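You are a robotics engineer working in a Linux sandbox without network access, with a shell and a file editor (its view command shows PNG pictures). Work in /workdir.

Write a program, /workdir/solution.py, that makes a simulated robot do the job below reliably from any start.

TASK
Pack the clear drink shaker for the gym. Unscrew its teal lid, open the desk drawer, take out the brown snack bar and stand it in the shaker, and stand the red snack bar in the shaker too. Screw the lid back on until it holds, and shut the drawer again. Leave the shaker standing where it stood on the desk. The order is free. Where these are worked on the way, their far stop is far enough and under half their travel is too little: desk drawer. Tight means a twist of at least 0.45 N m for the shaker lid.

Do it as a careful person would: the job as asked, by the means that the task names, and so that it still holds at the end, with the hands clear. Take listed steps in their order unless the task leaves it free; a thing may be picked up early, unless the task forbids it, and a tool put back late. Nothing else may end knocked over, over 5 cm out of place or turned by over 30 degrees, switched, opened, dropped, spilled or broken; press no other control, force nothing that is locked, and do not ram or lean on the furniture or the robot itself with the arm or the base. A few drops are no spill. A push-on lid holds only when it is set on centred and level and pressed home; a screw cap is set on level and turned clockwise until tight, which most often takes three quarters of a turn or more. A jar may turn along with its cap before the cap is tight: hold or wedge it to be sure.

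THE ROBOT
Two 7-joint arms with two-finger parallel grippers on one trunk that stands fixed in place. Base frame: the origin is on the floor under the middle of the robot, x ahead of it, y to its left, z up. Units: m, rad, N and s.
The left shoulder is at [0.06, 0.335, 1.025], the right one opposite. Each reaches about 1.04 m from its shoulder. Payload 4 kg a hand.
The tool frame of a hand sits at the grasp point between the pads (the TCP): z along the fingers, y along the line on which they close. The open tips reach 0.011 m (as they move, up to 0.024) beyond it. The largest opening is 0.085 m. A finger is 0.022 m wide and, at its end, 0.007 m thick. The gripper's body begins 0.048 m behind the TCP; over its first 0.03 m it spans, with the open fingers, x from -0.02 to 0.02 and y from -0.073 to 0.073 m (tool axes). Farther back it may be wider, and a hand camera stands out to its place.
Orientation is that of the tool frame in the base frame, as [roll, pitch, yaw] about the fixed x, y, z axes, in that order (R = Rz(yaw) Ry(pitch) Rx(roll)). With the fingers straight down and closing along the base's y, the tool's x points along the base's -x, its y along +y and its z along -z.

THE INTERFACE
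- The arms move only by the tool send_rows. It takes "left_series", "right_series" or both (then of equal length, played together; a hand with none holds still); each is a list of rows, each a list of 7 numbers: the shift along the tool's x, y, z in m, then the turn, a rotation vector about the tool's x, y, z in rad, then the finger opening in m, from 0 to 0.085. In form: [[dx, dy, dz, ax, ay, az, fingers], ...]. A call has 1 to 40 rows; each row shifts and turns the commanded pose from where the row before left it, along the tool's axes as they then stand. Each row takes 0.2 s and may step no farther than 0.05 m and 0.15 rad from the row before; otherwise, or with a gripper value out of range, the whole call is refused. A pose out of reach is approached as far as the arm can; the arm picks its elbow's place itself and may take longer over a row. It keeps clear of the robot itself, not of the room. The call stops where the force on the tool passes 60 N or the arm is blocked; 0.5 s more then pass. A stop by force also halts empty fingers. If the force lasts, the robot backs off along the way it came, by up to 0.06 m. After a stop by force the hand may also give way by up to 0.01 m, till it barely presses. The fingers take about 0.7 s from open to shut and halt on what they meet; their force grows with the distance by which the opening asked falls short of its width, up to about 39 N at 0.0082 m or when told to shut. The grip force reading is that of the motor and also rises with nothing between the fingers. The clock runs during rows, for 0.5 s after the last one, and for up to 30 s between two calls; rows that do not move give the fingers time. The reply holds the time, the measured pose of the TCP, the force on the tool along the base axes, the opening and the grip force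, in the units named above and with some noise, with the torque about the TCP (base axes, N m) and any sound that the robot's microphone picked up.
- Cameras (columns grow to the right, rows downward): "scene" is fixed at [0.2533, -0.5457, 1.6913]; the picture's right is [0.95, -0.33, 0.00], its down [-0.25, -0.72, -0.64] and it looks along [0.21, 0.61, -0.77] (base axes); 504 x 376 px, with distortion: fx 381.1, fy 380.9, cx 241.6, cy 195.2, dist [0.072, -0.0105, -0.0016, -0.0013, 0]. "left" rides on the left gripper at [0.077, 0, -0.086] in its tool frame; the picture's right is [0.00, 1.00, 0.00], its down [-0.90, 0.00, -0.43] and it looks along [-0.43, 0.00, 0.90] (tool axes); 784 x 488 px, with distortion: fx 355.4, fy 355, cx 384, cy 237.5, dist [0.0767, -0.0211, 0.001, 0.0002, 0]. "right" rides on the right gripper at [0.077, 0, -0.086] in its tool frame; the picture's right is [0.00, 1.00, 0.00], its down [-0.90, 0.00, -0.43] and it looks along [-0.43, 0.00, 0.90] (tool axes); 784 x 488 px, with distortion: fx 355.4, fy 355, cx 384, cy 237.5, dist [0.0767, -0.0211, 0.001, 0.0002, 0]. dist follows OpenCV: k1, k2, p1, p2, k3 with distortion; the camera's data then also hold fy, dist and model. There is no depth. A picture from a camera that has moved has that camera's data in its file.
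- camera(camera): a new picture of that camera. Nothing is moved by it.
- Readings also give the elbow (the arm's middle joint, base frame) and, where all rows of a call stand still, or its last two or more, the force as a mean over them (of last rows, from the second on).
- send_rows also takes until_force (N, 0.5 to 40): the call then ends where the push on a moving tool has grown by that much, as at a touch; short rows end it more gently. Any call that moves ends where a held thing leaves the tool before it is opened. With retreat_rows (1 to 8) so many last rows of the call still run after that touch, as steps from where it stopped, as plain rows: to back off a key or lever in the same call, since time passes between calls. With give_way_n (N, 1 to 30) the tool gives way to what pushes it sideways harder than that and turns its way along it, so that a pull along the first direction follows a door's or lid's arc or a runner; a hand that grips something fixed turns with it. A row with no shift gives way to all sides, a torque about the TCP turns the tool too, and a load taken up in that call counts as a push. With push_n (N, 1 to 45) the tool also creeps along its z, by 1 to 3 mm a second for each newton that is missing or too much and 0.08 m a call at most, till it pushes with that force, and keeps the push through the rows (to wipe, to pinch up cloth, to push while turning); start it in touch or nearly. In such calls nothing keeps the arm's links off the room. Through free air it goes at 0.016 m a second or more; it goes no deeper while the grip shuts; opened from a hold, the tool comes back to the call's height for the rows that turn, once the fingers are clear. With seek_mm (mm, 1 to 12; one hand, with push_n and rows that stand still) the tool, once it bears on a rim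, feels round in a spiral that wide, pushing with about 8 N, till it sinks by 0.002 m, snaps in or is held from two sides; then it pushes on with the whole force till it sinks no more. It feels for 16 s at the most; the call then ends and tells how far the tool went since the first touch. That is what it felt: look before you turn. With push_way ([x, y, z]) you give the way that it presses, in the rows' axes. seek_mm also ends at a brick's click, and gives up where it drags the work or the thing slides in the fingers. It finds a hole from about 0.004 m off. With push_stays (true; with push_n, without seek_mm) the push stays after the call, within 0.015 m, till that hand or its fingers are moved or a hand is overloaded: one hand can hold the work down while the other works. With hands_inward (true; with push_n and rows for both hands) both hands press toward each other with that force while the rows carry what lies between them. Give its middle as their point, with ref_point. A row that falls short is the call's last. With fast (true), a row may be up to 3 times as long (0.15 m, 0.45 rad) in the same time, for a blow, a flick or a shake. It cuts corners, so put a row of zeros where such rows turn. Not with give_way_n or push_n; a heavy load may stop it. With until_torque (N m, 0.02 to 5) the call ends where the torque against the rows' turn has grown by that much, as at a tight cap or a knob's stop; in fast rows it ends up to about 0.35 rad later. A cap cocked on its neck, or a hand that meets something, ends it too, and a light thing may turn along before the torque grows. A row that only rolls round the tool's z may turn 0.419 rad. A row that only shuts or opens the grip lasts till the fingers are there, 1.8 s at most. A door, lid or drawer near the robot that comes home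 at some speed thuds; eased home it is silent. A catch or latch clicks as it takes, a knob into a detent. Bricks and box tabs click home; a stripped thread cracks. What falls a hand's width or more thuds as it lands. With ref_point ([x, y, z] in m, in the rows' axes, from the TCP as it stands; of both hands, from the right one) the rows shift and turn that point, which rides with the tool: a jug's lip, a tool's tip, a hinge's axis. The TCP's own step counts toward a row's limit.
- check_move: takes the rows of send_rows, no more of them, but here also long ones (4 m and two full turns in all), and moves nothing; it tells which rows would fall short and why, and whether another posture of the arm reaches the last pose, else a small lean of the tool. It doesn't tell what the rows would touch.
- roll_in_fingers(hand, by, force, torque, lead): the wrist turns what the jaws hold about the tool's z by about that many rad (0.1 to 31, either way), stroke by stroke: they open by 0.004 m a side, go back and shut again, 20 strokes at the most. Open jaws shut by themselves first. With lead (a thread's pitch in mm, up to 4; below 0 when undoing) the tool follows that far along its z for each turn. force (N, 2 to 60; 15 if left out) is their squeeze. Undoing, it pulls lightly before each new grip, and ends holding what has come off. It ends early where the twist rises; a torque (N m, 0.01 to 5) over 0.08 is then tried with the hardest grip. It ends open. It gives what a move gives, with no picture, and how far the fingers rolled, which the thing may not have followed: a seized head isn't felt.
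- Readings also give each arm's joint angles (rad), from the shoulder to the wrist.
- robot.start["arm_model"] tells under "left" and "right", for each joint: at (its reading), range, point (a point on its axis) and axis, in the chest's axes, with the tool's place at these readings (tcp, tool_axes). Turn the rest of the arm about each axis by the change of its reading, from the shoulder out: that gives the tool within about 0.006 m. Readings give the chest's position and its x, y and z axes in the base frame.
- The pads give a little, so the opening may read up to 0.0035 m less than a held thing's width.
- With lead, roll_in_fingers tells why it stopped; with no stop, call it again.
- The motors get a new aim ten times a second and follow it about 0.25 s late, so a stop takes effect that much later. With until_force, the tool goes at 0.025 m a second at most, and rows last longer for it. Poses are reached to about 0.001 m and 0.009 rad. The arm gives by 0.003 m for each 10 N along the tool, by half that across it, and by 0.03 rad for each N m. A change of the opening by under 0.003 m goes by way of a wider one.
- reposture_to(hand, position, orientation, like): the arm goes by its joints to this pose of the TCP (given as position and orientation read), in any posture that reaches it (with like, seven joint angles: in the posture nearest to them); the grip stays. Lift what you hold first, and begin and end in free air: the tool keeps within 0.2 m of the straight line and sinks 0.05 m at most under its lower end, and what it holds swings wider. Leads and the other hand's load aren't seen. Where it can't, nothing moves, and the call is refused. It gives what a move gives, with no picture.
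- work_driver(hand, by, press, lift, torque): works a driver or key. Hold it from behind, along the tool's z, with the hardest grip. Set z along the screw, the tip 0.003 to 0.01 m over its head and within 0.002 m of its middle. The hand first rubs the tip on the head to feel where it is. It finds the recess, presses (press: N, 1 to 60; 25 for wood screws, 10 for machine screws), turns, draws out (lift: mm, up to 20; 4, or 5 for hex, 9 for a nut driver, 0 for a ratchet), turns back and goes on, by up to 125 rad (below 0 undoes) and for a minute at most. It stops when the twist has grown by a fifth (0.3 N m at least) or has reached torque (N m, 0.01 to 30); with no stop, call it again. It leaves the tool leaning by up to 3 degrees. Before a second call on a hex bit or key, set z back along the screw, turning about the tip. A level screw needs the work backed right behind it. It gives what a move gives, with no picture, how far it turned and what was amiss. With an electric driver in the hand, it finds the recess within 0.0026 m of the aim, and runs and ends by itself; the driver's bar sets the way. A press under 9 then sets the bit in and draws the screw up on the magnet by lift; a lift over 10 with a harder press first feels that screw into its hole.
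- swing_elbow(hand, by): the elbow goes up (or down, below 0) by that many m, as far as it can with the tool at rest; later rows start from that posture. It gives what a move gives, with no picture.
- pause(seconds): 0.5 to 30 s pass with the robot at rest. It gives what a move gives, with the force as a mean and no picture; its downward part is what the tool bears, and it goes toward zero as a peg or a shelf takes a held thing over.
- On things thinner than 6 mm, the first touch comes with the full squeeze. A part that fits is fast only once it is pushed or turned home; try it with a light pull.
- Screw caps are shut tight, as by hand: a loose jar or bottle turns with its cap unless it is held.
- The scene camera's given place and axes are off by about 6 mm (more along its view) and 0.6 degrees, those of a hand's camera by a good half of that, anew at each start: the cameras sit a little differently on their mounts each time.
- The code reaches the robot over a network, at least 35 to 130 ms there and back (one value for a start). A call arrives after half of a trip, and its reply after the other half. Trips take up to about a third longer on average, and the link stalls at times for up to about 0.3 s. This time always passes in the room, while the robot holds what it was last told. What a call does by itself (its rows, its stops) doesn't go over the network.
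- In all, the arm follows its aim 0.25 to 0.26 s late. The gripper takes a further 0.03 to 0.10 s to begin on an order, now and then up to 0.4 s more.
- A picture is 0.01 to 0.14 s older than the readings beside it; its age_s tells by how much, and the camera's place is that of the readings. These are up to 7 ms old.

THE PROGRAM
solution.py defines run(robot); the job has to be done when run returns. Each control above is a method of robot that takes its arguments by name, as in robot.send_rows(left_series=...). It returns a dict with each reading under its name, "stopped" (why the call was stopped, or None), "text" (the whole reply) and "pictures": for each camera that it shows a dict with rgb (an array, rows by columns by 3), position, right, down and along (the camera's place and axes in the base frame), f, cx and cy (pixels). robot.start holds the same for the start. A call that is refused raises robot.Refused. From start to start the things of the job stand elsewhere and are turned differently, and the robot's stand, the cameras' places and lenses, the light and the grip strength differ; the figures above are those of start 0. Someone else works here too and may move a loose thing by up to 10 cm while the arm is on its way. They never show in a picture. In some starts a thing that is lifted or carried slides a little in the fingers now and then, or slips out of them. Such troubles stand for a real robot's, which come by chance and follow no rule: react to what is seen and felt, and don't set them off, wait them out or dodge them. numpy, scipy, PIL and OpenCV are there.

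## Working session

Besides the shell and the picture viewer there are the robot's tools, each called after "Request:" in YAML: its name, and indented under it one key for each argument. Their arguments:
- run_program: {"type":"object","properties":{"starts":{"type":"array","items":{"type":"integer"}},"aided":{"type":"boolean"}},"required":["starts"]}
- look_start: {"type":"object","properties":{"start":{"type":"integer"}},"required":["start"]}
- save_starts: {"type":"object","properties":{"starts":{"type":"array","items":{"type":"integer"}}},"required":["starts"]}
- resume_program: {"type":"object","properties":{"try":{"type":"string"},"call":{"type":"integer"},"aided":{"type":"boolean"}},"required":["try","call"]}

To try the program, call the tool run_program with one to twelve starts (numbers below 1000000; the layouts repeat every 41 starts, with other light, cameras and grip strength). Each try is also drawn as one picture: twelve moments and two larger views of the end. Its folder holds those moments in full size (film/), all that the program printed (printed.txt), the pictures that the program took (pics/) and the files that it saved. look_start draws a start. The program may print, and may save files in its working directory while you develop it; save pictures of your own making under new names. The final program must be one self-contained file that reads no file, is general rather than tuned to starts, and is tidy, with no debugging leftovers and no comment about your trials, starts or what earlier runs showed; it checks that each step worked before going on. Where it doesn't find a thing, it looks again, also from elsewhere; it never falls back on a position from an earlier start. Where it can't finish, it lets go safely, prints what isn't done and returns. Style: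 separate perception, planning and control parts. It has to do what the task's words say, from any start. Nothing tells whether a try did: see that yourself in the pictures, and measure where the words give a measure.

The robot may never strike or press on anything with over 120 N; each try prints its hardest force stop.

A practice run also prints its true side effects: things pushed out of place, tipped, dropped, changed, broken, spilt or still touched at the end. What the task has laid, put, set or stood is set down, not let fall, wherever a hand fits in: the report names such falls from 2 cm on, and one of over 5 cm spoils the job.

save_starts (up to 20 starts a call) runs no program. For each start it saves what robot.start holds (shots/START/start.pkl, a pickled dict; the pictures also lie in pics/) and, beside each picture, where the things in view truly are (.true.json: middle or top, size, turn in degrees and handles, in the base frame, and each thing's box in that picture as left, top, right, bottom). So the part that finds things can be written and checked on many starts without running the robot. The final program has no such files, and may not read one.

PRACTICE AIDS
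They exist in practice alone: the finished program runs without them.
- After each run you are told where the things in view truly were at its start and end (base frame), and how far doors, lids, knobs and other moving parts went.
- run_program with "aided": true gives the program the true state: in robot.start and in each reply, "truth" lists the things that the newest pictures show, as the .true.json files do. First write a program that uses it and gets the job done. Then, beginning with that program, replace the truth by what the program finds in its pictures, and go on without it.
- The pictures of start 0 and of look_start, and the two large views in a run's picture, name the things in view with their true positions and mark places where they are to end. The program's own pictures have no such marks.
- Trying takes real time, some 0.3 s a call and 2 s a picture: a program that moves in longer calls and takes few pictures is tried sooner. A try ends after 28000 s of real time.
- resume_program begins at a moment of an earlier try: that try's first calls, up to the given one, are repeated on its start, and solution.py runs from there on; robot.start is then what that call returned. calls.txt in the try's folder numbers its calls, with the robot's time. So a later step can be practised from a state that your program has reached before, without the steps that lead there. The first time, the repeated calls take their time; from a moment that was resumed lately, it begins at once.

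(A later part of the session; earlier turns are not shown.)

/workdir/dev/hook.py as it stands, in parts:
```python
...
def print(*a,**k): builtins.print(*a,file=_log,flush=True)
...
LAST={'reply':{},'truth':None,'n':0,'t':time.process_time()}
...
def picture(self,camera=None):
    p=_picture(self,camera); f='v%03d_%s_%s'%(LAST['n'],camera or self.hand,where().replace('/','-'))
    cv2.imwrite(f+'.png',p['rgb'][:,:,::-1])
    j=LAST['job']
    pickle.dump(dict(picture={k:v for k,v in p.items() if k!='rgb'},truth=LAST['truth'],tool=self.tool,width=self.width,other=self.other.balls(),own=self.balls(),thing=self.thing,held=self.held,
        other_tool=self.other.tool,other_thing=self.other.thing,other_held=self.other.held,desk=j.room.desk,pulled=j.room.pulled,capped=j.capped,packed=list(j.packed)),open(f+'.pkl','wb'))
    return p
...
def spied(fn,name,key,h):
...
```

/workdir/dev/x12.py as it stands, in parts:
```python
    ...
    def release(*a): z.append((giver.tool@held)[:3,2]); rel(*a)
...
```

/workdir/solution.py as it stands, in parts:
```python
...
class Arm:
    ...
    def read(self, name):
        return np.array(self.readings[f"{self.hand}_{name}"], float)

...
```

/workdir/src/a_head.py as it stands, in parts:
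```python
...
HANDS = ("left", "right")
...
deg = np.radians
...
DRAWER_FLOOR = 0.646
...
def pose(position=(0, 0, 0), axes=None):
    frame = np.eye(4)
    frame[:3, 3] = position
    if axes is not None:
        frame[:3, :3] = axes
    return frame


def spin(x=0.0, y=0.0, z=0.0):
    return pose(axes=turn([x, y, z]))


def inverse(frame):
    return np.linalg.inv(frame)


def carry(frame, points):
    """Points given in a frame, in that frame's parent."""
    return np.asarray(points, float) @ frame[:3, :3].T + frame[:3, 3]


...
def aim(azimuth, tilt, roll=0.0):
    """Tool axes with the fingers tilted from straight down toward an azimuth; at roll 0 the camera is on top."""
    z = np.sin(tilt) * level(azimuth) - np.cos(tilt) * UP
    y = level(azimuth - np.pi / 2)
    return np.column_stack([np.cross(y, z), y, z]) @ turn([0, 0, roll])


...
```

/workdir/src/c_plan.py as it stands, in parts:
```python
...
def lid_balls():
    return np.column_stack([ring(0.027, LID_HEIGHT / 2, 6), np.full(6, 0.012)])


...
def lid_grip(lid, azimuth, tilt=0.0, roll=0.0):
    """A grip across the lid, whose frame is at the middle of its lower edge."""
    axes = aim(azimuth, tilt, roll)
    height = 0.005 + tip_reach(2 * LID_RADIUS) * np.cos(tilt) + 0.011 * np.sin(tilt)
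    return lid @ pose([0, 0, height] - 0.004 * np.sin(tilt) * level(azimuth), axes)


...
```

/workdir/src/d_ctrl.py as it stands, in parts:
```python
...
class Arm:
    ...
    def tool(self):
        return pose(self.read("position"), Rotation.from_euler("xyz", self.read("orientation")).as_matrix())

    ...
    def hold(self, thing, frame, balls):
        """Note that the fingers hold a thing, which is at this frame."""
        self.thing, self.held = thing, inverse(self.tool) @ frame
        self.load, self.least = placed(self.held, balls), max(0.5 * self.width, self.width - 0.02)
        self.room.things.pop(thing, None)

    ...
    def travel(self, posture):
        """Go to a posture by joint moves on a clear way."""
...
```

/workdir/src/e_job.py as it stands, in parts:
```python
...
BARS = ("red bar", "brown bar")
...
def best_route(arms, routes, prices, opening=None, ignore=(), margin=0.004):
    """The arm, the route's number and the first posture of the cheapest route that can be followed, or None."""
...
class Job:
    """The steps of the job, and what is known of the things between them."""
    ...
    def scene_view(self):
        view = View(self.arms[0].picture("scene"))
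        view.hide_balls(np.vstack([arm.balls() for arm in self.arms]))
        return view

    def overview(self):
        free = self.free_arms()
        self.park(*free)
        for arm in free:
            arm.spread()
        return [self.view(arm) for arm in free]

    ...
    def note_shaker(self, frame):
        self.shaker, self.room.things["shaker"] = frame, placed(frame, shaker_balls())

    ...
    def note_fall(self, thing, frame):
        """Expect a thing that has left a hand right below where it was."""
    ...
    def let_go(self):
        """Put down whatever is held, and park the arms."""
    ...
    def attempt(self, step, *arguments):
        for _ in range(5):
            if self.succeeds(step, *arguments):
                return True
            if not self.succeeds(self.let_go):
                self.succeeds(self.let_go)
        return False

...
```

```bash
cd /workdir; cat dev/dry2.py; cat dev/hook.py; nproc
```

```text
"""kinematic dry run of the job on a layout; k>=41: things are moved at random"""
import os; os.environ['OMP_NUM_THREADS']=os.environ['OPENBLAS_NUM_THREADS']='1'
import sys,pickle,json,time,traceback; sys.path.insert(0,'/workdir/dev')
import core; from core import *
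from wire import desk_of
from t3 import red
np.set_printoptions(precision=3,suppress=True,linewidth=200)
BROWN=json.load(open('/workdir/dev/brown.json'))
W={}
def shaker_of(k):
    for c in ('scene','left','right'):
        for t in json.load(open(f'/workdir/shots/{k}/pics/000_{c}.true.json'))['things']:
            if t['name']=='drink shaker': return pose([*t['centre'][:2],.78])
class V:
    def hide_balls(s,b): pass
Arm.view=lambda a: V(); Job.scene_view=lambda j: V(); Eye.calibrate=lambda *a: None
core.find_desk=lambda v: W['desk']
core.find_shaker=lambda v,d,c,near=None: W['job'].shaker if W['job'].shaker is not None else W['shaker']
core.find_lid=lambda v,d,near=None: W['job'].lid
core.find_clutter=lambda *a: np.empty((0,3))
core.shaker_in_fingers=lambda v,g,held: (g,True)
core.bar_in_fingers=lambda v,t,b: b
def find_bar(v,room,name,surface,near=None,lenient=False):
    j=W['job']
    if name in j.bars:
        b=j.bars[name]
        if abs(b[2,3]-surface)>.05: return None
        return b@spin(z=np.pi) if near is not None and b[:3,0]@near[:3,0]<0 else b
    b=W[name]
    return W['desk']@pose([b[0]-room.pulled,b[1],.6565],turn([0,0,deg(b[2])])) if name=='brown bar' else b
core.find_bar=find_bar
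def stack(): return [f.name for f in traceback.extract_stack() if hasattr(Job,f.name)]
def ctx(): return stack()[-1]
def setq(a,q):
    T=a.chain.frames(q[None])[0][0]; r=a.readings; h=a.hand
    r[h+'_joint angles']=q; r[h+'_position']=T[:3,3]; r[h+'_orientation']=Rotation.from_matrix(T[:3,:3]).as_euler('xyz')
NEAR={'unscrew','grip_lid','lift_lid','seat_lid','screw_tight','meet','hand_over','feel_for_fin','pack','put_lid_on','cap','turn_over'}
def watch(a,qs,secs):
    c=ctx(); cen,r=arm_balls(a.chain,qs,a.extra()); j=W['job']
    o=(ball_distance(cen,a.other.balls(bare=c in NEAR))-r).min(1)
    if o.min()<(-.003 if c in NEAR else .015) and o.min()<min(o[0],o[-1] if c=='present' else 1)-.004: W['notes'].append(f'OTHER {c} {o.min():.3f}')
    st=stack(); ig=['drawer']*('slide_drawer' in st)+['shaker']*(c in('grip_shaker','return_shaker') or 'take_shaker' in st and c=='close_in')+['lid']*('take_lid' in st or c=='put_down')+list(BARS)*('take_bar' in st)
    d=(a.room.distance(cen,ig)-r).min(1)
    if c not in('slide_drawer','drag_bar') and d.min()<-.004 and d.min()<d[0]-.004 and not (c in('return_shaker','put_down') and d.argmin()==len(d)-1 and len(d)<5): W['notes'].append(f'ROOM {c} {d.min():.3f}')
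    for b in (a,a.other):
        if b.thing:
            T=b.chain.frames(qs)[0] if b is a else b.tool[None]
            p=carry(inverse(j.room.desk),(T@b.held)[:,:3,3])
            desk=(p[:,0]>-.11)&(p[:,1]>-.52)&(p[:,1]<.44); drawer=~desk&(p[:,0]>DRAWER_FRONT-j.room.pulled+.04)&(abs(p[:,1])<.28)
            W['over'].setdefault(b.thing[-3:],np.zeros(3)); W['over'][b.thing[-3:]]+=secs*np.array([desk.mean(),drawer.mean(),(~desk&~drawer).mean()])
def move(a,*route,step=.02):
    q=a.joints[None]; here=a.tool; qs=[q[0]]; secs=.7
    for g in route:
        l,s=gap(here,g); secs+=.2*max(l/step,s/.1)
        for sh in np.linspace(0,1,2+int(max(l/.03,s/.15)))[1:]: q,ok=a.chain.track(blend(here,g,sh)[None],q,4); qs.append(q[0])
        here=g
    watch(a,np.array(qs),secs); setq(a,q[0]); a.command=route[-1]
    if not ok[0]: W['notes'].append(f'short {ctx()} {np.round(gap(a.tool,route[-1]),3)}')
def feel(a,*route,step=.006,angle=0,**o):
    W['calls']+=1; c=ctx(); g=route[-1]; l=gap(a.tool,g)[0]; f=o.get('until_force'); back=None
    if c=='slide_drawer': back={5:.018,12:.025}.get(f)
    elif c in('return_shaker','set_down') and f==4: back=.025
    elif c=='unscrew' and f==3: back=.004
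    elif c in('seat_lid','put_down') and f: back=.01
    elif c=='drag_bar' and f==3: back=.008
    elif c=='drag_bar' and 'push_n' in o:
        j=W['job']; n=W['name']; j.note_bar(n,shifted(j.bars[n],(carry(g,[0,0,.024])-carry(a.tool,[0,0,.024]))*[1,1,0])); W['notes'].append('drag')
    elif 'until_torque' in o: a.readings[a.hand+'_wrist_torque']=-1.1*a.tool[:3,2]; move(a,*route); return True
    move(a,*route[:-1],g if back is None else blend(a.tool,g,1-back/l),step=step); return back is not None
def fingers(a,w):
    W['calls']+=1; a.opening=w
    if w==0:
        c=ctx(); w={'grip_shaker':.080,'grip_lid':.075,'take_bar':.0333,'grip_bar':.0333}.get(c,0)
        if c=='slide_drawer': w=.012 if a.width<.04 else .026
        if c=='feel_for_fin':
            W['probe']=W.get('probe',0)+1; w=.02 if W['probe']%4 else .003
            if w<.01: W['notes']+=['ho%s'%carry(inverse(a.room.desk),a.tool[:3,3])[:2].round(2)]
    a.readings[a.hand+'_width']=w; watch(a,a.joints[None],1.3); return w
def call(a,name,**k):
    W['calls']+=1
    if name=='reposture_to':
        q=np.array(k['like']); watch(a,a.joints+np.linspace(0,1,9)[:,None]*(q-a.joints),2.3); setq(a,q)
    return {'stopped':None}
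Arm.feel,Arm.fingers,Arm.call=feel,fingers,call
Job.note_drawer_front=lambda *a: None
_tb=Job.take_bar
def tb(s,name): W['name']=name; return _tb(s,name)
Job.take_bar=tb
def attempt(s,step,*a):
    try: step(*a); return True
    except Trouble as t:
        W['notes'].append(f'FAIL {step.__name__}{a or ""}: {t} @'+'/'.join(f.name for f in traceback.extract_tb(t.__traceback__)[1:])); raise SystemExit
Job.attempt=attempt
class Fake:
    def __init__(s,k): s.start=pickle.load(open(f'/workdir/shots/{k}/start.pkl','rb'))
def dry(n):
    k=n%41; rng=np.random.default_rng(n)
    W.clear(); W.update({'desk':desk_of(k),'shaker':shaker_of(k),'red bar':red(k),'brown bar':BROWN.get(str(k),(0,-.15,30)),'calls':0,'notes':[],'over':{}})
    while n>=41:
        nm=('shaker','red bar')[rng.integers(2)]; ot=W['red bar' if nm=='shaker' else 'shaker']
        F=shifted(W[nm],rng.uniform(.03,.09)*level(rng.uniform(0,7))); p=carry(inverse(W['desk']),F[:3,3])
        if -.09<p[0]<.15 and -.4<p[1]<.4 and np.linalg.norm((F-ot)[:2,3])>.11 and min(np.linalg.norm(F[:2,3]-[.06,s]) for s in(.335,-.335))<.99: W[nm]=F; break
    t=time.time(); j=W['job']=Job(Fake(k)); core.print=lambda *a:None
    try: j.run()
    except SystemExit: pass
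    print(n,W['calls'],'%.0fs'%(time.time()-t),*['%s:%s'%(a,'/'.join('%.0f'%x for x in b)) for a,b in W['over'].items()],*W['notes'],flush=True); return j
if __name__=='__main__':
    for k in sys.argv[1:]: dry(int(k))

import pickle, time, builtins, sys, traceback
_log=open('log.txt','a')
def print(*a,**k): builtins.print(*a,file=_log,flush=True)
np.set_printoptions(precision=4, suppress=True, linewidth=200)
LAST={'reply':{},'truth':None,'n':0,'t':time.process_time()}
TNAME={'red bar':'snack bar','brown bar':'snack bar','shaker':'drink shaker','lid':'shaker lid'}
def where(n=2):
    names=[f.name for f in traceback.extract_stack()[:-n] if hasattr(Job,f.name) and f.name not in('run','attempt','succeeds','view','__init__','park')]
    return '/'.join(names[-2:])
def mm(v): return '('+' '.join('%.1f'%(1000*x) for x in np.ravel(v))+')'
_call=Arm.call
def call(self,name,**k):
    LAST['n']+=1; dt=time.process_time()-LAST['t']
    if dt>6: print('   cpu %.0f s'%dt,where())
    real=getattr(self.robot,name)
    class R:
        Refused=self.robot.Refused
    def spy(**kk):
        r=real(**kk); LAST['truth']=r.get('truth'); LAST['reply']=r; return r
    rb=self.robot; self.robot=R; setattr(R,name,spy)
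    try: r=_call(self,name,**k)
    except Trouble as t:
        if 'like' in k:
            q=self.joints+np.linspace(0,1,9)[:,None]*(np.array(k['like'])-self.joints); c,r=arm_balls(self.chain,q,np.empty((0,4))); tips=self.chain.frames(q)[0][:,:3,3]
            print('   !! from',self.hand,self.joints.round(2),'to',np.round(k['like'],2),'other %.3f'%(ball_distance(c,self.other.balls(bare=True))-r).min(),'room %.3f'%(self.room.distance(c)-r).min(),'z',tips[[0,4,8],2].round(2),'xy',tips[8,:2].round(2))
        print(LAST['n'],'!!',where(),t,'|',(LAST['reply'].get('stopped') or '')[:150]); raise
    finally: self.robot=rb; LAST['t']=time.process_time()
    h=self.hand; snd=[x for x in r['text'].split('\n') if x.lower().startswith(('sound','heard','micro'))]
    rows=k.get(h+'_series'); still=rows and not np.any(np.array(rows)[:,:6])
    F=np.linalg.norm(self.read('force'))
    if r['stopped'] or snd or F>12 or (still and rows[0][6]==0) or VERBOSE and name!='camera' or 'until_torque' in k:
        print(LAST['n'],h[0],where(),mm(self.tool[:3,3]),'F',self.read('force'),'Mz %.2f'%(self.read('wrist_torque')@self.tool[:3,2]),'w %.1f'%(1000*self.width),(r['stopped'] or '').replace('stopped in row','row').replace('the force on the tool','F').replace(' hand)',')').split(' changed by')[0][:70],*snd)
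    for a in (self,self.other):
        if a.thing and LAST['truth']:
            mid=(a.tool@a.held)@np.array([0,0,{'shaker':.084,'lid':.01}.get(a.thing,0),1])
            c=[t for t in LAST['truth'] if t['name']==TNAME[a.thing]]
            if c:
                t=min(c,key=lambda t:np.linalg.norm(t['centre']-mid[:3])); e=a.tool[:3,:3].T@(t['centre']-mid[:3]); key=(a.hand,a.thing,a.held.tobytes())
                if np.linalg.norm(e)<.08 and (key not in LAST or np.linalg.norm(LAST[key]-e)>.0025):
                    print(LAST['n'],'  ','SLID' if key in LAST else 'held',a.hand[0],a.thing,mm(e),'tilt',t['tilt'],where(),'F',a.read('force'),a.other.read('force')); LAST[key]=e
    seen=LAST.setdefault('seen',{}); busy={TNAME[a.thing] for a in (self,self.other) if a.thing}
    if 'drink shaker' in busy: busy|={'shaker lid','snack bar'}
    for t in LAST['truth'] or []:
        nm=t['name']
        if nm=='snack bar':
            if abs(t['centre'][2]-.79)>.008 or sum(u['name']==nm and abs(u['centre'][2]-.79)<.008 for u in LAST['truth'])>1: continue
        elif nm not in('drink shaker','shaker lid') or nm=='shaker lid' and t['centre'][2]>.82: continue
        if nm in busy: seen.pop(nm,None); continue
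        if nm in seen and np.linalg.norm(np.subtract(t['centre'],seen[nm][0]))>.004: print(LAST['n'],'   MOVED',nm,mm(np.subtract(t['centre'],seen[nm][0])),'since',seen[nm][1],h[0],name,where(),'hand at %.2f'%np.linalg.norm(self.tool[:3,3]-t['centre']))
        seen[nm]=(t['centre'],LAST['n'])
    for nm in busy: seen.pop(nm,None)
    return r
Arm.call=call
_picture=Arm.picture
def picture(self,camera=None):
    p=_picture(self,camera); f='v%03d_%s_%s'%(LAST['n'],camera or self.hand,where().replace('/','-'))
    cv2.imwrite(f+'.png',p['rgb'][:,:,::-1])
    j=LAST['job']
    pickle.dump(dict(picture={k:v for k,v in p.items() if k!='rgb'},truth=LAST['truth'],tool=self.tool,width=self.width,other=self.other.balls(),own=self.balls(),thing=self.thing,held=self.held,
        other_tool=self.other.tool,other_thing=self.other.thing,other_held=self.other.held,desk=j.room.desk,pulled=j.room.pulled,capped=j.capped,packed=list(j.packed)),open(f+'.pkl','wb'))
    return p
Arm.picture=picture
_attempt=Job.attempt
def attempt(self,step,*a):
    LAST['job']=self
    pass; print('==',step.__name__,*a,'call',LAST['n'],'t',self.arms[0].readings['clock'])
    ok=_attempt(self,step,*a)
    if not ok and STOP: raise SystemExit
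    return ok
Job.attempt=attempt
def tget(name,near):
    c=[t for t in LAST['truth'] or [] if t['name']==name]
    return min(c,key=lambda t:np.linalg.norm(np.subtract(t['centre'],near)),default=None)
def spied(fn,name,key,h):
    def f(*a,**k):
        out=fn(*a,**k); F=out[0] if isinstance(out,tuple) else out; info=LOG.get(key)
        if key=='bar': info=sorted([o[0] for o in info])[::-1][:2]
        t=F is not None and name and tget(name,F[:3,3]); e=''
        if t:
            E=carry(F,[0,0,h])-t['centre']; e=mm(E)
            if key=='bar': e=mm(E@F[:3,:3])+' %.0f deg'%np.degrees(wrap(heading(F[:3,0])-deg(t['yaw']),np.pi))
            if np.linalg.norm(E)>(.006 if 'close_in' in where() or key=='held' else .025): e+=' ERR'
        print(LAST['n'],'  see',fn.__name__,where(),'None' if F is None else e or mm(F[:3,3]),np.round(info,2),out[1] if isinstance(out,tuple) else '')
        return out
    return f
find_shaker=spied(find_shaker,'drink shaker','shaker',.084); shaker_in_fingers=spied(shaker_in_fingers,'drink shaker','held',.084)
find_lid=spied(find_lid,'shaker lid','lid',.0085); find_bar=spied(find_bar,'snack bar','bar',0); find_desk=spied(find_desk,None,'desk',0)
_bif=bar_in_fingers
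def bar_in_fingers(*a):
    F=_bif(*a); t=F is not None and tget('snack bar',F[:3,3])
    print(LAST['n'],'  see fin',np.round(LOG['fin'],2),mm((F[:3,3]-t['centre'])@a[1][:3,:3]) if t else 'ERR'); return F
_feel=Arm.feel
def feel(self,*r,**k):
    a=self.tool
    if k.get('step')==0.002:
        s,l=tget('drink shaker',a[:3,3]),tget('shaker lid',a[:3,3])
        if s and l: print('   HOVER lid-shaker',mm(np.subtract(l['centre'],s['centre'])),'tilt',s['tilt'],l['tilt'],'lid err',mm((a@self.held)[:2,3]-l['centre'][:2]))
    out=_feel(self,*r,**k)
    if 'until_torque' in k: print('   STROKE %.2f'%gap(a,self.tool)[1],out)
    return out
Arm.feel=feel
_st=Job.screw_tight
def screw_tight(self,*a):
    LOG['twist']=[]
    try: return _st(self,*a)
    finally: print('   TWIST',' '.join('%.2f'%x for x in LOG['twist']),'wound %.2f'%self.wound)
Job.screw_tight=screw_tight
_sb=Job.stand_by
def stand_by(self,arm,*a):
    _sb(self,arm,*a)
    if arm.thing: print(LAST['n'],'   STAND',arm.hand[0],arm.thing,'%.1f'%LOG['stand'],mm(carry(inverse(self.room.desk),(arm.tool@arm.held)[:3,3])))
Job.stand_by=stand_by
_bp=Job.bar_plan
def bar_plan(self,*a):
    P=_bp(self,*a); print(LAST['n'],'   PLAN',a[0],len(a[2]),P and (P[0].hand[0],P[1],'lean %.0f'%np.degrees(np.arcsin(P[3][-1][2,1])),'tilt %.0f'%np.degrees(np.arccos(-P[3][-1][2,2])))); return P
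Job.bar_plan=bar_plan
_sa=Job.set_shaker_aside
def set_shaker_aside(self,bar):
    _sa(self,bar); print(LAST['n'],'!! ASIDE',mm(self.shaker[:2,3]),'home',mm(self.home[:2,3]))
Job.set_shaker_aside=set_shaker_aside
VERBOSE=False; STOP=False
_run=run
def run(robot):
    try: _run(robot)
    except SystemExit: pass
    except Exception: print(traceback.format_exc())
2
```

```bash
cd /workdir; cat src/d_ctrl.py; grep -n "def find_lid_in_drawer" -B32 -A32 src/b_see.py; grep -n "def lid_shift" -A16 src/c_plan.py;  grep -n "def drag_routes" -A24 src/c_plan.py
```

```text
# ================================================================ control

class Slipped(Trouble):
    """What a hand held has left it."""

    def __init__(self, thing, hand, frame):
        super().__init__(f"the {thing} left the {hand} hand")
        self.thing, self.frame = thing, frame


class Declined(Trouble):
    """The robot has refused a call."""


class Arm:
    """One arm: its readings, what it holds, and the robot calls that move it."""

    def __init__(self, robot, hand, readings, room):
        self.robot, self.hand, self.readings, self.room = robot, hand, readings, room
        self.side = 1 if hand == "left" else -1
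        self.chain = Chain(robot.start["arm_model"][hand], np.array(robot.start["chest position"]))
        self.planner = Planner(self.chain, room)
        self.eye = Eye()
        self.other = None
        self.opening = WIDE
        self.command = self.tool
        self.thing, self.held, self.load, self.least = None, None, np.empty((0, 4)), 0.0

    def read(self, name):
        return np.array(self.readings[f"{self.hand}_{name}"], float)

    @property
    def tool(self):
        return pose(self.read("position"), Rotation.from_euler("xyz", self.read("orientation")).as_matrix())

    @property
    def joints(self):
        return self.read("joint angles")

    @property
    def width(self):
        return float(self.read("width"))

    def extra(self):
        return np.vstack([finger_balls(self.width), self.load])

    def balls(self, posture=None, bare=False):
        """The balls that cover the arm; bare leaves out the fingers and what they hold."""
        q = self.joints if posture is None else posture
        centres, radii = arm_balls(self.chain, q[None], np.empty((0, 4)) if bare else self.extra())
        return np.column_stack([centres[0], radii])

    def hold(self, thing, frame, balls):
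        """Note that the fingers hold a thing, which is at this frame."""
        self.thing, self.held = thing, inverse(self.tool) @ frame
        self.load, self.least = placed(self.held, balls), max(0.5 * self.width, self.width - 0.02)
        self.room.things.pop(thing, None)

    def forget(self):
        self.thing, self.held, self.load, self.least = None, None, np.empty((0, 4)), 0.0

    def call(self, name, **arguments):
        try:
            reply = getattr(self.robot, name)(**arguments)
        except self.robot.Refused as refusal:
            raise Declined(f"{name} was refused: {refusal}") from refusal
        self.readings.update(reply)
        for arm in (self, self.other):
            if arm.width < arm.least:
                slipped, self.command = Slipped(arm.thing, arm.hand, arm.tool @ arm.held), self.tool
                arm.forget()
                raise slipped
        return reply

    def send(self, rows, **options):
        for i in range(0, len(rows), 40):
            reply = self.call("send_rows", **{f"{self.hand}_series": rows[i:i + 40]}, **options)
            if reply["stopped"]:
                break
        return reply

    def rows(self, route, step, angle):
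        rows, here = [], self.command
        for goal in route:
            length, swing = gap(here, goal)
            count = max(1, int(np.ceil(max(length / step, swing / angle))))
            marks = [blend(here, goal, share) for share in np.linspace(0, 1, count + 1)]
            for a, b in zip(marks, marks[1:]):
                move = inverse(a) @ b
                rows.append([float(x) for x in (*move[:3, 3], *turn_of(move[:3, :3]), self.opening)])
            here = goal
        return rows

    def feel(self, *route, step=0.006, angle=0.1, **options):
        """Straight legs through the poses; tells whether something stopped the hand on the way."""
        stopped = bool(self.send(self.rows(route, step, angle), **options)["stopped"])
        length, swing = gap(self.tool, route[-1])
        astray = stopped or "push_n" in options or length > 0.012 or swing > 0.06
        self.command = self.tool if astray else route[-1]
        return stopped

    def glide(self, *route, step=0.02, angle=0.1):
        """Straight legs through the poses, in free air."""
        self.feel(*route, step=step, angle=angle)
        length, swing = gap(self.tool, route[-1])
        if length > 0.015 or swing > 0.08:
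            raise Trouble(f"the {self.hand} hand fell short of its goal")

    def wrench(self, **options):
        """Stand still, or press as the options say, and tell the force and the torque on the tool."""
        self.send([[0.0] * 6 + [self.opening]] * 4, **options)
        if options:
            self.command = self.tool
        return np.array([self.read("force"), self.read("wrist_torque")])

    def fingers(self, opening):
        """Set the opening of the empty hand, and tell the width reached."""
        if self.thing is not None:
            raise Trouble(f"the {self.hand} hand still holds the {self.thing}")
        self.opening = float(opening)
        self.send([[0.0] * 6 + [self.opening]] * 2)
        return self.width

    def spread(self, opening=WIDE):
        if self.opening != opening:
            self.fingers(opening)

    def release(self, opening=WIDE):
        self.forget()
        self.fingers(opening)

    def can_follow(self, *route, ignore=(), margin=0.002, berth=0.0):
        """Whether straight legs are clear; a berth is kept from the other arm with its fingers and its load."""
        cost, _ = self.planner.follow(np.array([[self.tool, *route]]), self.joints[None], self.extra(),
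                                      self.other.balls(bare=not berth) + [0, 0, 0, berth], ignore, margin)
        return bool(np.isfinite(cost[0]))

    def travel(self, posture):
        """Go to a posture by joint moves on a clear way."""
        if np.abs(posture - self.joints).max() < 0.03:
            return
        way = self.planner.transit(self.joints, posture, self.extra(), self.other.balls())
        if way is None:
            raise Trouble(f"no clear way for the {self.hand} arm")
        for goal in way:
            start = self.joints
            count = int(np.ceil(np.abs(goal - start).max() / (0.9 if self.thing is None else 0.6)))
            for share in np.linspace(0, 1, count + 1)[1:]:
                self.reposture(start + share * (goal - start))

    def reposture(self, posture, halvings=3):
        """One joint move; where the robot refuses it, two of half the length."""
        tool = self.chain.frames(posture[None])[0][0]
        try:
            reply = self.call("reposture_to", hand=self.hand, position=tool[:3, 3].tolist(), like=posture.tolist(),
                              orientation=Rotation.from_matrix(tool[:3, :3]).as_euler("xyz").tolist())
        except Declined:
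            if not halvings:
                raise
            self.reposture((self.joints + posture) / 2, halvings - 1)
            return self.reposture(posture, halvings - 1)
        astray = reply["stopped"] or gap(self.tool, tool)[0] > 0.02
        self.command = self.tool if astray else tool
        if astray:
            raise Trouble(f"the {self.hand} arm was stopped on its way")

    def picture(self, camera=None):
        return self.call("camera", camera=camera or self.hand)["pictures"][camera or self.hand]

    def view(self):
        return self.eye.view(self.picture(), self.tool, self.width)
401-    """
402-    def both_sides(view, frame, reach, height):
403-        near = ring_match(view, frame, reach, height)
404-        return lambda frames: (near(frames) * (1 + far_line_likeness(view, frames @ pose(height * UP)) ** 2)
405-                               * (frames[:, :3, 2] @ guess[:3, 2]) ** 30)
406-
407-    waist, height = guess @ pose(SHAKER_WAIST * UP), RING_HEIGHT - SHAKER_WAIST
408-    facing = spin(z=heading(-carry(inverse(waist), view.place)))
409-    moves = (lattice((0.002, 0.001, 0.0005, 0, 0.02, 0), (3, 3, 80, 0, 8, 0)) if held
410-             else lattice((0.0007, 0.0007, 0.0004, 0, 0, 0), (24, 9, 8, 0, 0, 0)))
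411-    moved = nudged(waist @ facing @ pose(-0.02 * held * UP), moves)
412-    line = line_likeness(view, moved @ pose(height * UP), 0.002, 45)
413-    likely = moved[line >= 0.6 * line.max()]
414-    shown = line[line >= 0.6 * line.max()] * (1 + far_line_likeness(view, likely @ pose(height * UP)))
415-    likely = likely[np.argsort(-shown)[:4000]]
416-    stayed, strayed = (fit_outline(view, start, both_sides, height, (0.0004, 0.0004, 0.0002, 0, 0.005 * held, 0),
417-                                   (4, 2, 3, 0, 3, 0))
418-                       for start in (waist @ facing, likely[both_sides(view, likely[0], 2.5, height)(likely).argmax()]))
419-    waist, match = strayed if strayed[1] > 1.1 * stayed[1] else stayed
420-    LOG["held"] = line.max(), match
421-    frame = waist @ inverse(facing) @ pose(-SHAKER_WAIST * UP)
422-    return frame if line.max() > 0.6 and match > 0.2 else None, not neck_is_bare(view, waist @ pose(height * UP))
423-
424-
425-def find_lid(views, desk, near=None):
426-    """The frame of the lid lying on the desk, or None."""
427-    score, view, frame = likeliest(views, lid_likeness, desk, DESK_TOP, near)
428-    frame, match = fit_outline(view, frame, body_match, LID_BODY, (0.001, 0.001, 0, 0, 0, 0), 9)
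429-    LOG["lid"] = score, match
430-    return pose(frame[:3, 3]) if score > 0.4 and match > 0.3 else None
431-
432-
433:def find_lid_in_drawer(views, room):
434-    """The frame of the lid lying in the drawer, either side up, from the teal disc that it shows; or None."""
435-    options = [(0.3, None)]
436-    for view in views:
437-        plan = surface_plan(view, room, DRAWER_FLOOR, None)
438-        shape = np.float32(disc(2 * LID_RADIUS / plan.pitch))
439-        vote = np.float32(np.tanh(10 * (tealness(plan.rgb) - 0.5)) * plan.clear)
440-        share = cv2.filter2D(vote, -1, shape / shape.sum(), borderType=cv2.BORDER_CONSTANT)
441-        middle = carry(plan.frame, plan.spots[share > share.max() - 0.06].mean(0))
442-        options.append((share.max(), pose([*middle[:2], DRAWER_FLOOR])))
443-    LOG["lid"] = options[-1][0]
444-    return max(options, key=lambda option: option[0])[1]
445-
446-
447-# ---------------------------------------------------------------- the bars
448-
449-BAR_BODY = np.vstack([box((-0.0625, 0.0625), (-0.016, 0.016), (0,)),
450-                      box((-0.043, 0.043), (-0.017, 0.017), (-0.007, 0.007)),
451-                      box((-0.04, 0.04), (-0.012, 0.012), (-0.0105, 0.0105))])
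452-BAR_FACE = box((-0.04, 0.04), (-0.011, 0.011), (0.0105,))
453-
454-
455-def hue(rgb):
456-    """0 for red, 1 for yellow; white glare leaves it as it is."""
457-    return np.clip((rgb[..., 1] - rgb[..., 2]) / (np.maximum(rgb[..., 0] - rgb[..., 2], 0) + 8), 0, 0.6)
458-
459-
460-def red_relief(plan):
461-    """From 0 on the wood to 1 on the red wrapper, its lettering wiped out."""
462-    hues = hue(plan.rgb)
463-    wood = min(0.33, np.median(hues[plan.clear > 0]))
464-    red = np.clip(1.4 - 1.5 * hues / wood, 0, 1) * np.clip(woodiness(plan.rgb) / 30 - 1, 0, 1)
465-    return cv2.morphologyEx(red, cv2.MORPH_CLOSE, disc(0.01 / plan.pitch)) * plan.clear
443:def lid_shift(room, lid):
444-    """The shift that brings a fallen lid into the open part of the drawer, or toward the desk's front."""
445-    place = carry(inverse(room.desk), lid[:3, 3])
446-    front, back = DRAWER_FRONT + DRAWER_WALL - room.pulled, DESK_LIP[0]
447-    middle, half = (((front + back) / 2, 0.0), (0.03, 0.25)) if place[2] < DRAWER_RIM else ((-0.06, 0.0), (0.03, 0.3))
448-    shift = room.desk[:3, :2] @ (np.clip(place[:2] - middle, np.negative(half), half) + middle - place[:2])
449-    return shift / max(1.0, np.linalg.norm(shift) / 0.085)
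450-
451-
452-def drag_routes(desk, thing, shift, alongs):
453-    """Ways to set the shut fingertips on a flat thing, so far along it, and draw it away; with their prices.
454-
455-    They bear on the thing's far shoulder, since a bar drawn sideways by its middle rolls. A flat hand steepens as it
456-    comes out from under the desk, to clear the drawer's front.
457-    """
458-    routes, prices = [], []
459-    for along, slant, tilt, roll in itertools.product(
452:def drag_routes(desk, thing, shift, alongs):
453-    """Ways to set the shut fingertips on a flat thing, so far along it, and draw it away; with their prices.
454-
455-    They bear on the thing's far shoulder, since a bar drawn sideways by its middle rolls. A flat hand steepens as it
456-    comes out from under the desk, to clear the drawer's front.
457-    """
458-    routes, prices = [], []
459-    for along, slant, tilt, roll in itertools.product(
460-            alongs, deg([0, 25, -25, 50, -50]), deg([3, 25, 45, 55, 62, 66, 69, 72]), (0, np.pi)):
461-        point = carry(thing, [along, -0.014 * unit(shift) @ thing[:3, 1], 0]) + BAR_THICK / 2 * UP
462-        azimuth, steeper = heading(desk[:3, 0]) + slant, 2.5 * (tilt > deg(60)) * max(0.0, -shift @ desk[:3, 0])
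463-        touch = fingertip_at(point, aim(azimuth, tilt, roll))
464-        end = fingertip_at(point + shift, aim(azimuth, tilt - steeper, roll))
465-        above, after = shifted(touch, 0.004 * UP), shifted(end, 0.004 * UP)
466-        routes.append([shifted(backed(above, 0.1), 0.008 * UP), above, end, after, backed(after, 0.05)])
467-        prices.append(0.3 * abs(tilt - 0.6) + 0.3 * abs(slant) + 20 * abs(along - 0.025 * unit(shift) @ thing[:3, 0]))
468-    return routes, prices
469-
470-
471-def level_frames(held, shoulder, spot, pitch, flips):
472-    """Frames for a held thing at a spot, pitched and flipped, with the fingers pointing about away from a shoulder."""
473-    frames = []
474-    for flip, slant in itertools.product(flips, deg([0, 40, -40])):
475-        lying = spin(y=pitch) @ spin(x=flip)
476-        yaw = heading(spot - shoulder) - heading((lying @ inverse(held))[:3, 2]) + slant
```

```bash
cd /workdir/dev; sed -i "s/'drag_bar'/'drag'/g; s/^core.find_clutter=/core.find_lid_in_drawer=lambda *a: None\ncore.find_clutter=/" dry2.py; grep -n "drag_bar\|free_bar" *.py | grep -v "^e[0-9]" | head; (seq 0 40 | xargs -P 2 -n 4 python dry2.py > /tmp/dry.txt 2>&1; python dred.py 5:0 22:1 36:1 > /tmp/dred.txt 2>&1) > /dev/null 2>&1 &
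```

```text
dry.py:45:    elif c=='drag_bar' and f==3: back=.008
dry.py:46:    elif c=='drag_bar' and 'push_n' in o:
dry.py:54:        c=ctx(); w={'take_shaker':.079,'grip_lid':.075,'take_bar':.0333,'drag_bar':0}.get(c)
p30.py:109:e.sub("self.drag_bar(name, surface)","self.drag_bar(name)")
p30.py:110:e.between('    def drag_bar(','        arm, number, posture = choice\n        before, above','''    def drag_bar(self, name):
p31.py:23:e.between('    def drag_bar(','    def meet(','''    def drag_bar(self, name):
```

```bash
cd /workdir; cat > dev/res.py <<'EOF'

find_lid_in_drawer=spied(find_lid_in_drawer,'shaker lid','lid',.0085)
def _run(robot):
    class R:
        def __getattr__(s,n): return getattr(robot,n)
    r=R(); r.start=dict(robot.start); r.start['pictures']={h:robot.camera(camera=h)['pictures'][h] for h in HANDS}
    j=LAST['job']=Job(r); j.room.desk=pose([.845,.009,0])@spin(z=-0.0); j.room.pulled=.3; j.room.surveyed=True
    j.capped=False; j.packed=list(BARS); j.note_shaker(pose([.799,.288,.78])); j.home=j.shaker
    a=j.arms[0]; a.opening=0.0; a.picture()
    t=[t for t in LAST['truth'] if t['name']=='shaker lid'][0]; print(t)
    opts=[a.tool@inverse(lid_grip(pose(),0,tl,ro)) for tl in deg([0,30,48,62]) for ro in (0,np.pi)]
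    F=min(opts,key=lambda F:abs(np.degrees(np.arccos(F[2,2]))-t['tilt'])+1000*np.linalg.norm(carry(F,[0,0,.0085])-t['centre']))
    a.hold('lid',F,lid_balls())
    spot=carry(j.room.desk,[-0.27,0.21,DRAWER_FLOOR+0.15])
    P=[pose(spot,aim(az,tl,ro)) for az in deg([0,-30,30]) for tl in deg([-20,0,20,40,60,75]) for ro in (0,np.pi)]
    c=best_route([a],np.array(P)[:,None],[10*(p@a.held)[2,2] for p in P])
    a.travel(c[2]); print('axis z',(a.tool@a.held)[2,2]); F=a.tool@a.held; a.release()
    j.note_fall('lid',F); j.let_go(); j.overview(); j.scene_view()
    print([(t['name'],carry(inverse(j.room.desk),t['centre']).round(3),t['tilt']) for t in LAST['truth']])
    j.attempt(j.cap); j.attempt(j.shut_drawer); j.attempt(j.check_shaker); j.attempt(j.let_go)
EOF
./build res
```

```text
(no output)
```

Request:
resume_program:
  try: "062_start457"
  call: 387
  aided: true

```text
start 457: the program ran to its end; ended at 793 s after 16 calls; force stops 0; side effects: none; picture: runs/064_start457/film.png
truly, at the start (base frame, m): drink shaker middle [0.798, 0.286, 0.864], turned -83.0 degrees; desk drawer middle [0.845, 0.009, 0.661], slid to 0.0 (shut 0.0, open 0.3); snack bar middle [0.761, -0.206, 0.79], turned -151.0 degrees
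truly, at the end (base frame, m): drink shaker middle [0.8, 0.29, 0.864], turned -71.0 degrees; desk drawer middle [0.545, 0.009, 0.661], slid to 0.3 (shut 0.0, open 0.3); snack bar middle [0.786, 0.302, 0.846], turned -108.0 degrees; snack bar middle [0.794, 0.278, 0.845], turned 77.0 degrees
truly, parts that move: desk drawer slides from 0 (shut) to 300 (open) mm: 0 at the start, 0 to 300 on the way, 300 at the end
```

```bash
cd /workdir; cat runs/064_start457/log.txt | cut -c1-260 | tail -30; cat /tmp/dry.txt | wc -l; grep -E 'FAIL|ROOM|OTHER|short|Error' /tmp/dry.txt | cut -c1-200
```

```text
{'name': 'shaker lid', 'centre': [0.43, 0.473, 1.173], 'size': [0.076, 0.075, 0.02], 'yaw': -74.0, 'tilt': 62, 'foot_top_z': [1.126, 1.221]}
2    held l lid (-1.7 -0.3 0.1) tilt 37  F [ 0.4 -0.2 -0.3] [-0.5 -0.6  0. ]
axis z -0.2588650212225405
7 l  (574.8 218.8 796.0) F [0.7 0.8 0.5] Mz -0.04 w 85.3  heard: thud
Traceback (most recent call last):
  File "solution.py", line 2556, in run
    try: _run(robot)
         ~~~~^^^^^^^
  File "solution.py", line 2577, in _run
    print([(t['name'],carry(inverse(j.room.desk),t['centre']).round(3),t['tilt']) for t in LAST['truth']])
                                                                       ~^^^^^^^^
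KeyError: 'tilt'

28
```

```bash
cd /workdir; sed -i "s/.round(3),t\['tilt'\])/.round(3),t.get('tilt'))/" dev/res.py; ./build res
```

```text
(no output)
```

Request:
resume_program:
  try: "062_start457"
  call: 387
  aided: true

```text
start 457: the program ran to its end; ended at 1162 s after 206 calls; force stops 0; side effects: none; picture: runs/065_start457/film.png
truly, at the start (base frame, m): drink shaker middle [0.798, 0.286, 0.864], turned -83.0 degrees; desk drawer middle [0.845, 0.009, 0.661], slid to 0.0 (shut 0.0, open 0.3); snack bar middle [0.761, -0.206, 0.79], turned -151.0 degrees
truly, at the end (base frame, m): drink shaker middle [0.804, 0.287, 0.864], turned -73.0 degrees; desk drawer middle [0.845, 0.009, 0.661], slid to 0.0 (shut 0.0, open 0.3); snack bar middle [0.793, 0.301, 0.846], turned -111.0 degrees; snack bar middle [0.798, 0.277, 0.844], turned 77.0 degrees
truly, parts that move: desk drawer slides from 0 (shut) to 300 (open) mm: 0 at the start, 0 to 300 on the way, 0 at the end; laptop lid turns from 0 (shut) to 125 (open) degrees: -0 at the start, -0 to -0 on the way, -0 at the end; desk lamp switch slides from 0 (shut) to 4 (open) mm: -0 at the start, -0 to -0 on the way, -0 at the end
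```

```bash
cd /workdir; cat runs/065_start457/log.txt | cut -c1-200 | head -90; cat /tmp/dry.txt | wc -l; grep -E 'FAIL|ROOM|OTHER|short|Error' /tmp/dry.txt | cut -c1-200; cat /tmp/dred.txt | cut -c1-200
```

```text
{'name': 'shaker lid', 'centre': [0.43, 0.473, 1.173], 'size': [0.076, 0.075, 0.02], 'yaw': -74.0, 'tilt': 62, 'foot_top_z': [1.126, 1.221]}
2    held l lid (-1.5 -0.3 0.6) tilt 38  F [ 0.4 -0.2 -0.3] [-0.5 -0.6  0. ]
axis z -0.2607615457010815
7 l  (574.7 219.0 796.7) F [ 0.   0.3 -0.1] Mz -0.01 w 85.3  heard: thud
[('drink shaker', array([-0.045,  0.281,  0.864]), 0), ('desk drawer', array([-0.3  ,  0.   ,  0.661]), None), ('snack bar', array([-0.059,  0.293,  0.846]), 103), ('snack bar', array([-0.051,  0.269,
== cap call 14 t 792.6
16   see find_lid_in_drawer take_lid/locate_lid (551.8 212.0 646.0) 0.98 
16   see find_lid take_lid/locate_lid None [0.   0.02] 
20   see find_lid_in_drawer pick_lid/close_in (-0.6 -9.5 -14.5) ERR 0.99 
22   see find_lid_in_drawer pick_lid/close_in (-0.7 -7.7 -14.5) ERR 0.99 
24 l pick_lid/grip_lid (549.8 194.3 669.9) F [-0.6 -0.2  0. ] Mz -0.00 w 85.3 row 20 (left): F
25 l pick_lid/grip_lid (550.7 193.8 674.0) F [ 0.4 -0.5  6.4] Mz -0.01 w 74.6 
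26    held l lid (7.1 0.1 -13.8) tilt 179 take_lid/pick_lid F [ 0.4 -0.8 -0.3] [ 0.   0.  -0.8]
50   see find_lid pick_lid/close_in (1.4 -1.1 -3.0) [0.98 0.72] 
52   see find_lid pick_lid/close_in (0.9 -1.0 -3.0) [0.87 0.62] 
54 l pick_lid/lid_is_hollow (717.1 149.2 861.4) F [-1.1  0.1  0.1] Mz -0.03 w 0.2 
60 l pick_lid/grip_lid (740.6 124.2 801.5) F [-0.9 -0.4 -0.3] Mz 0.03 w 75.7 
61    held l lid (0.2 0.1 -1.7) tilt 180 take_lid/pick_lid F [-0.1 -0.4  0.7] [0.  1.2 0.2]
69 r turn_over/grip_lid (793.2 -18.7 930.5) F [-3.9 -0.9  0.6] Mz 0.01 w 74.7 
70    held r lid (-0.9 1.1 0.8) tilt 119 take_lid/turn_over F [-0.2 -0.5  0.6] [-0.5  0.1  0. ]
80 r let_go/put_down (745.4 -410.0 803.9) F [0.  0.4 1. ] Mz 0.02 w 74.7 row 14 (right): F
88   see find_lid pick_lid/close_in (-0.4 -0.4 -3.0) [0.97 0.82] 
90   see find_lid pick_lid/close_in (-0.2 -0.2 -3.0) [0.99 0.81] 
93 r pick_lid/grip_lid (747.1 -411.4 797.9) F [-0.3  0.2 -0.3] Mz -0.01 w 75.6 
94    held r lid (0.1 0.1 -1.1) tilt 0 take_lid/pick_lid F [0.2 0.5 0.2] [ 0.9 -0.7  0.4]
99    STAND r lid 1.7 (-270.2 -210.4 920.0)
105   see find_shaker take_shaker/close_in (3.0 -1.6 0.0) [ 0.88  0.71 -0.  ] 
107   see find_shaker take_shaker/close_in (0.4 -0.2 0.0) [0.87 0.81 0.  ] 
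110   see shaker_in_fingers take_shaker/grip_shaker (-0.1 0.3 0.2) [1.   1.38] False
111 l take_shaker/grip_shaker (798.4 291.3 863.7) F [-0.4 -0.4  0.6] Mz -0.01 w 79.2 
112    held l shaker (0.4 0.6 -0.4) tilt 0 take_shaker/grip_shaker F [ 0.7  0.6 -2.4] [ 0.   0.1 -0.3]
114   see shaker_in_fingers present/watch_shaker (-0.0 0.5 0.0) [1.   0.71] False
115    held l shaker (-0.1 0.3 0.7) tilt 0 put_lid_on/present F [-1.2  0.3 -1.6] [ 0.3 -1.1 -1.1]
117   see shaker_in_fingers present/watch_shaker (0.1 0.9 0.3) [1.  0.7] False
118    held l shaker (-0.3 0.3 0.8) tilt 0 put_lid_on/seat_lid F [-0.4 -0.1 -2. ] [-0.8  0.   0.2]
119 r put_lid_on/seat_lid (581.0 -0.2 1016.1) F [-0.4  0.3  0.9] Mz -0.01 w 75.6 
   HOVER lid-shaker (0.0 2.0 107.0) tilt 0 0 lid err (0.0 -0.4)
120 r put_lid_on/seat_lid (580.9 -0.8 1001.1) F [-0.4 -0.6 -0.5] Mz 0.02 w 75.6 row 10 (right): F
121 r put_lid_on/seat_lid (580.8 -0.9 999.9) F [0.5 0.9 3.3] Mz -0.01 w 75.6 
122 r put_lid_on/seat_lid (582.4 -3.0 986.5) F [ 0.1 -0.2  0.8] Mz 0.00 w 75.6 row 4 (right): it sank and bears again, or is held from two sides; the
123   see shaker_in_fingers seat_lid/watch_shaker (0.3 0.5 0.2) [1.   0.62] True
124    held l shaker (-0.3 0.1 -0.3) tilt 1 cap/put_lid_on F [-0.2  0.3 -2. ] [ 1.2 -0.2  0.8]
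130   see shaker_in_fingers present/watch_shaker (0.2 0.1 0.3) [1.   0.66] True
131    held l shaker (-0.5 0.2 0.2) tilt 1 cap/present F [-0.2 -0.3 -2.1] [-0.3  0.6 -0.3]
133   see shaker_in_fingers present/watch_shaker (0.2 0.5 0.3) [1.   0.65] True
134    held l shaker (-0.4 0.2 0.4) tilt 1 cap F [ 0.2 -0.1 -1.9] [0.1 0.  0.2]
136 r screw_tight/grip_lid (582.1 -140.2 982.7) F [ 0.  -2.5  1.5] Mz -0.01 w 75.5 
137 r screw_tight/screw_tight (581.4 -140.6 980.8) F [-0.5 -3.   5.6] Mz -0.04 w 75.5 
   STROKE 2.30 False
141 r screw_tight/grip_lid (582.2 -140.2 980.4) F [ 0.5 -1.6  1.3] Mz -0.04 w 75.5 
142 r screw_tight/screw_tight (581.2 -140.8 978.7) F [ 0.4 -0.4  2.5] Mz 0.51 w 75.5 row 18 (right): the torque grew by the amount asked; the commanded pos
   STROKE 2.16 True
   TWIST -0.06 0.31 0.57 0.56 0.57 0.69 0.75 0.73 0.77 0.83 0.84 0.86 0.81 0.87 1.27 wound 4.47
163   see shaker_in_fingers return_shaker/watch_shaker (0.9 -0.3 0.9) [1.   0.62] True
164    held l shaker (-0.7 0.1 -0.4) tilt 1 cap/return_shaker F [-0.1 -0.1 -1.3] [ 0.3  0.2 -1. ]
166 l cap/return_shaker (802.4 288.4 864.0) F [-0.4  0.3  0.3] Mz 0.03 w 78.8 row 6 (left): F
== shut_drawer call 169 t 1089.0
177 r shut_drawer/slide_drawer (397.1 -90.9 725.8) F [-4.9  0.3  0.3] Mz 0.21 w 25.8 
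189 l shut_drawer/slide_drawer (526.1 -234.6 667.0) F [-1.3 -0.1  1.1] Mz 0.02 w 33.7 row 11 (left): F
191 l shut_drawer/slide_drawer (522.4 -234.5 670.0) F [ 2.3 -0.4  3.2] Mz 0.24 w 11.7 
193 l shut_drawer/slide_drawer (649.4 -234.7 669.9) F [-2.   1.7  3.3] Mz -0.09 w 11.7 row 29 (left): F
== check_shaker call 196 t 1149.6
204   see find_shaker check_shaker/locate_shaker (-2.0 3.4 0.0) [0.86 0.87 0.  ] 
== let_go call 204 t 1161.8
41
5 0 [0.99 0.25] [0.86 0.25] 21s off 0.000 aside[ 0.83 -0.  ] drag drag ASIDE 0.00
22 1 [0.87 0.16] [0.73 0.19] 16s off 0.000 drag drag aside[ 0.78 -0.19] ASIDE 0.00
36 1 [0.94 0.04] [0.83 0.15] 21s off 0.000 drag drag aside[0.83 0.41] ASIDE 0.00
```

```bash
cd /workdir; ./build final; python -m py_compile solution.py; cp solution.py final_v3.py; rm -rf src_bak12; cp -r src src_bak12; grep -n "LOG\|truth\|open(\|pickle\|imwrite" solution.py | head; awk 'length>120' solution.py | wc -l; python - <<'EOF'
import ast,re,builtins
s=open('/workdir/solution.py').read(); t=ast.parse(s)
defs=[n.name for n in ast.walk(t) if isinstance(n,(ast.FunctionDef,ast.ClassDef))]+[x.id for n in t.body if isinstance(n,ast.Assign) for g in n.targets for x in ast.walk(g) if isinstance(x,ast.Name)]
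print('unused',[d for d in set(defs) if len(re.findall(r'\b'+d+r'\b',s))<2])
st={n.id for n in ast.walk(t) if isinstance(n,ast.Name) and isinstance(n.ctx,ast.Store)}|{a.arg for a in ast.walk(t) if isinstance(a,ast.arg)}|set(defs)|set(dir(builtins))
print('undefined',{n.id for n in ast.walk(t) if isinstance(n,ast.Name)}-st)
EOF
```

```text
0
unused []
undefined {'refusal', 'np', 'Rotation', 'trouble', 'cv2', 'itertools'}
```

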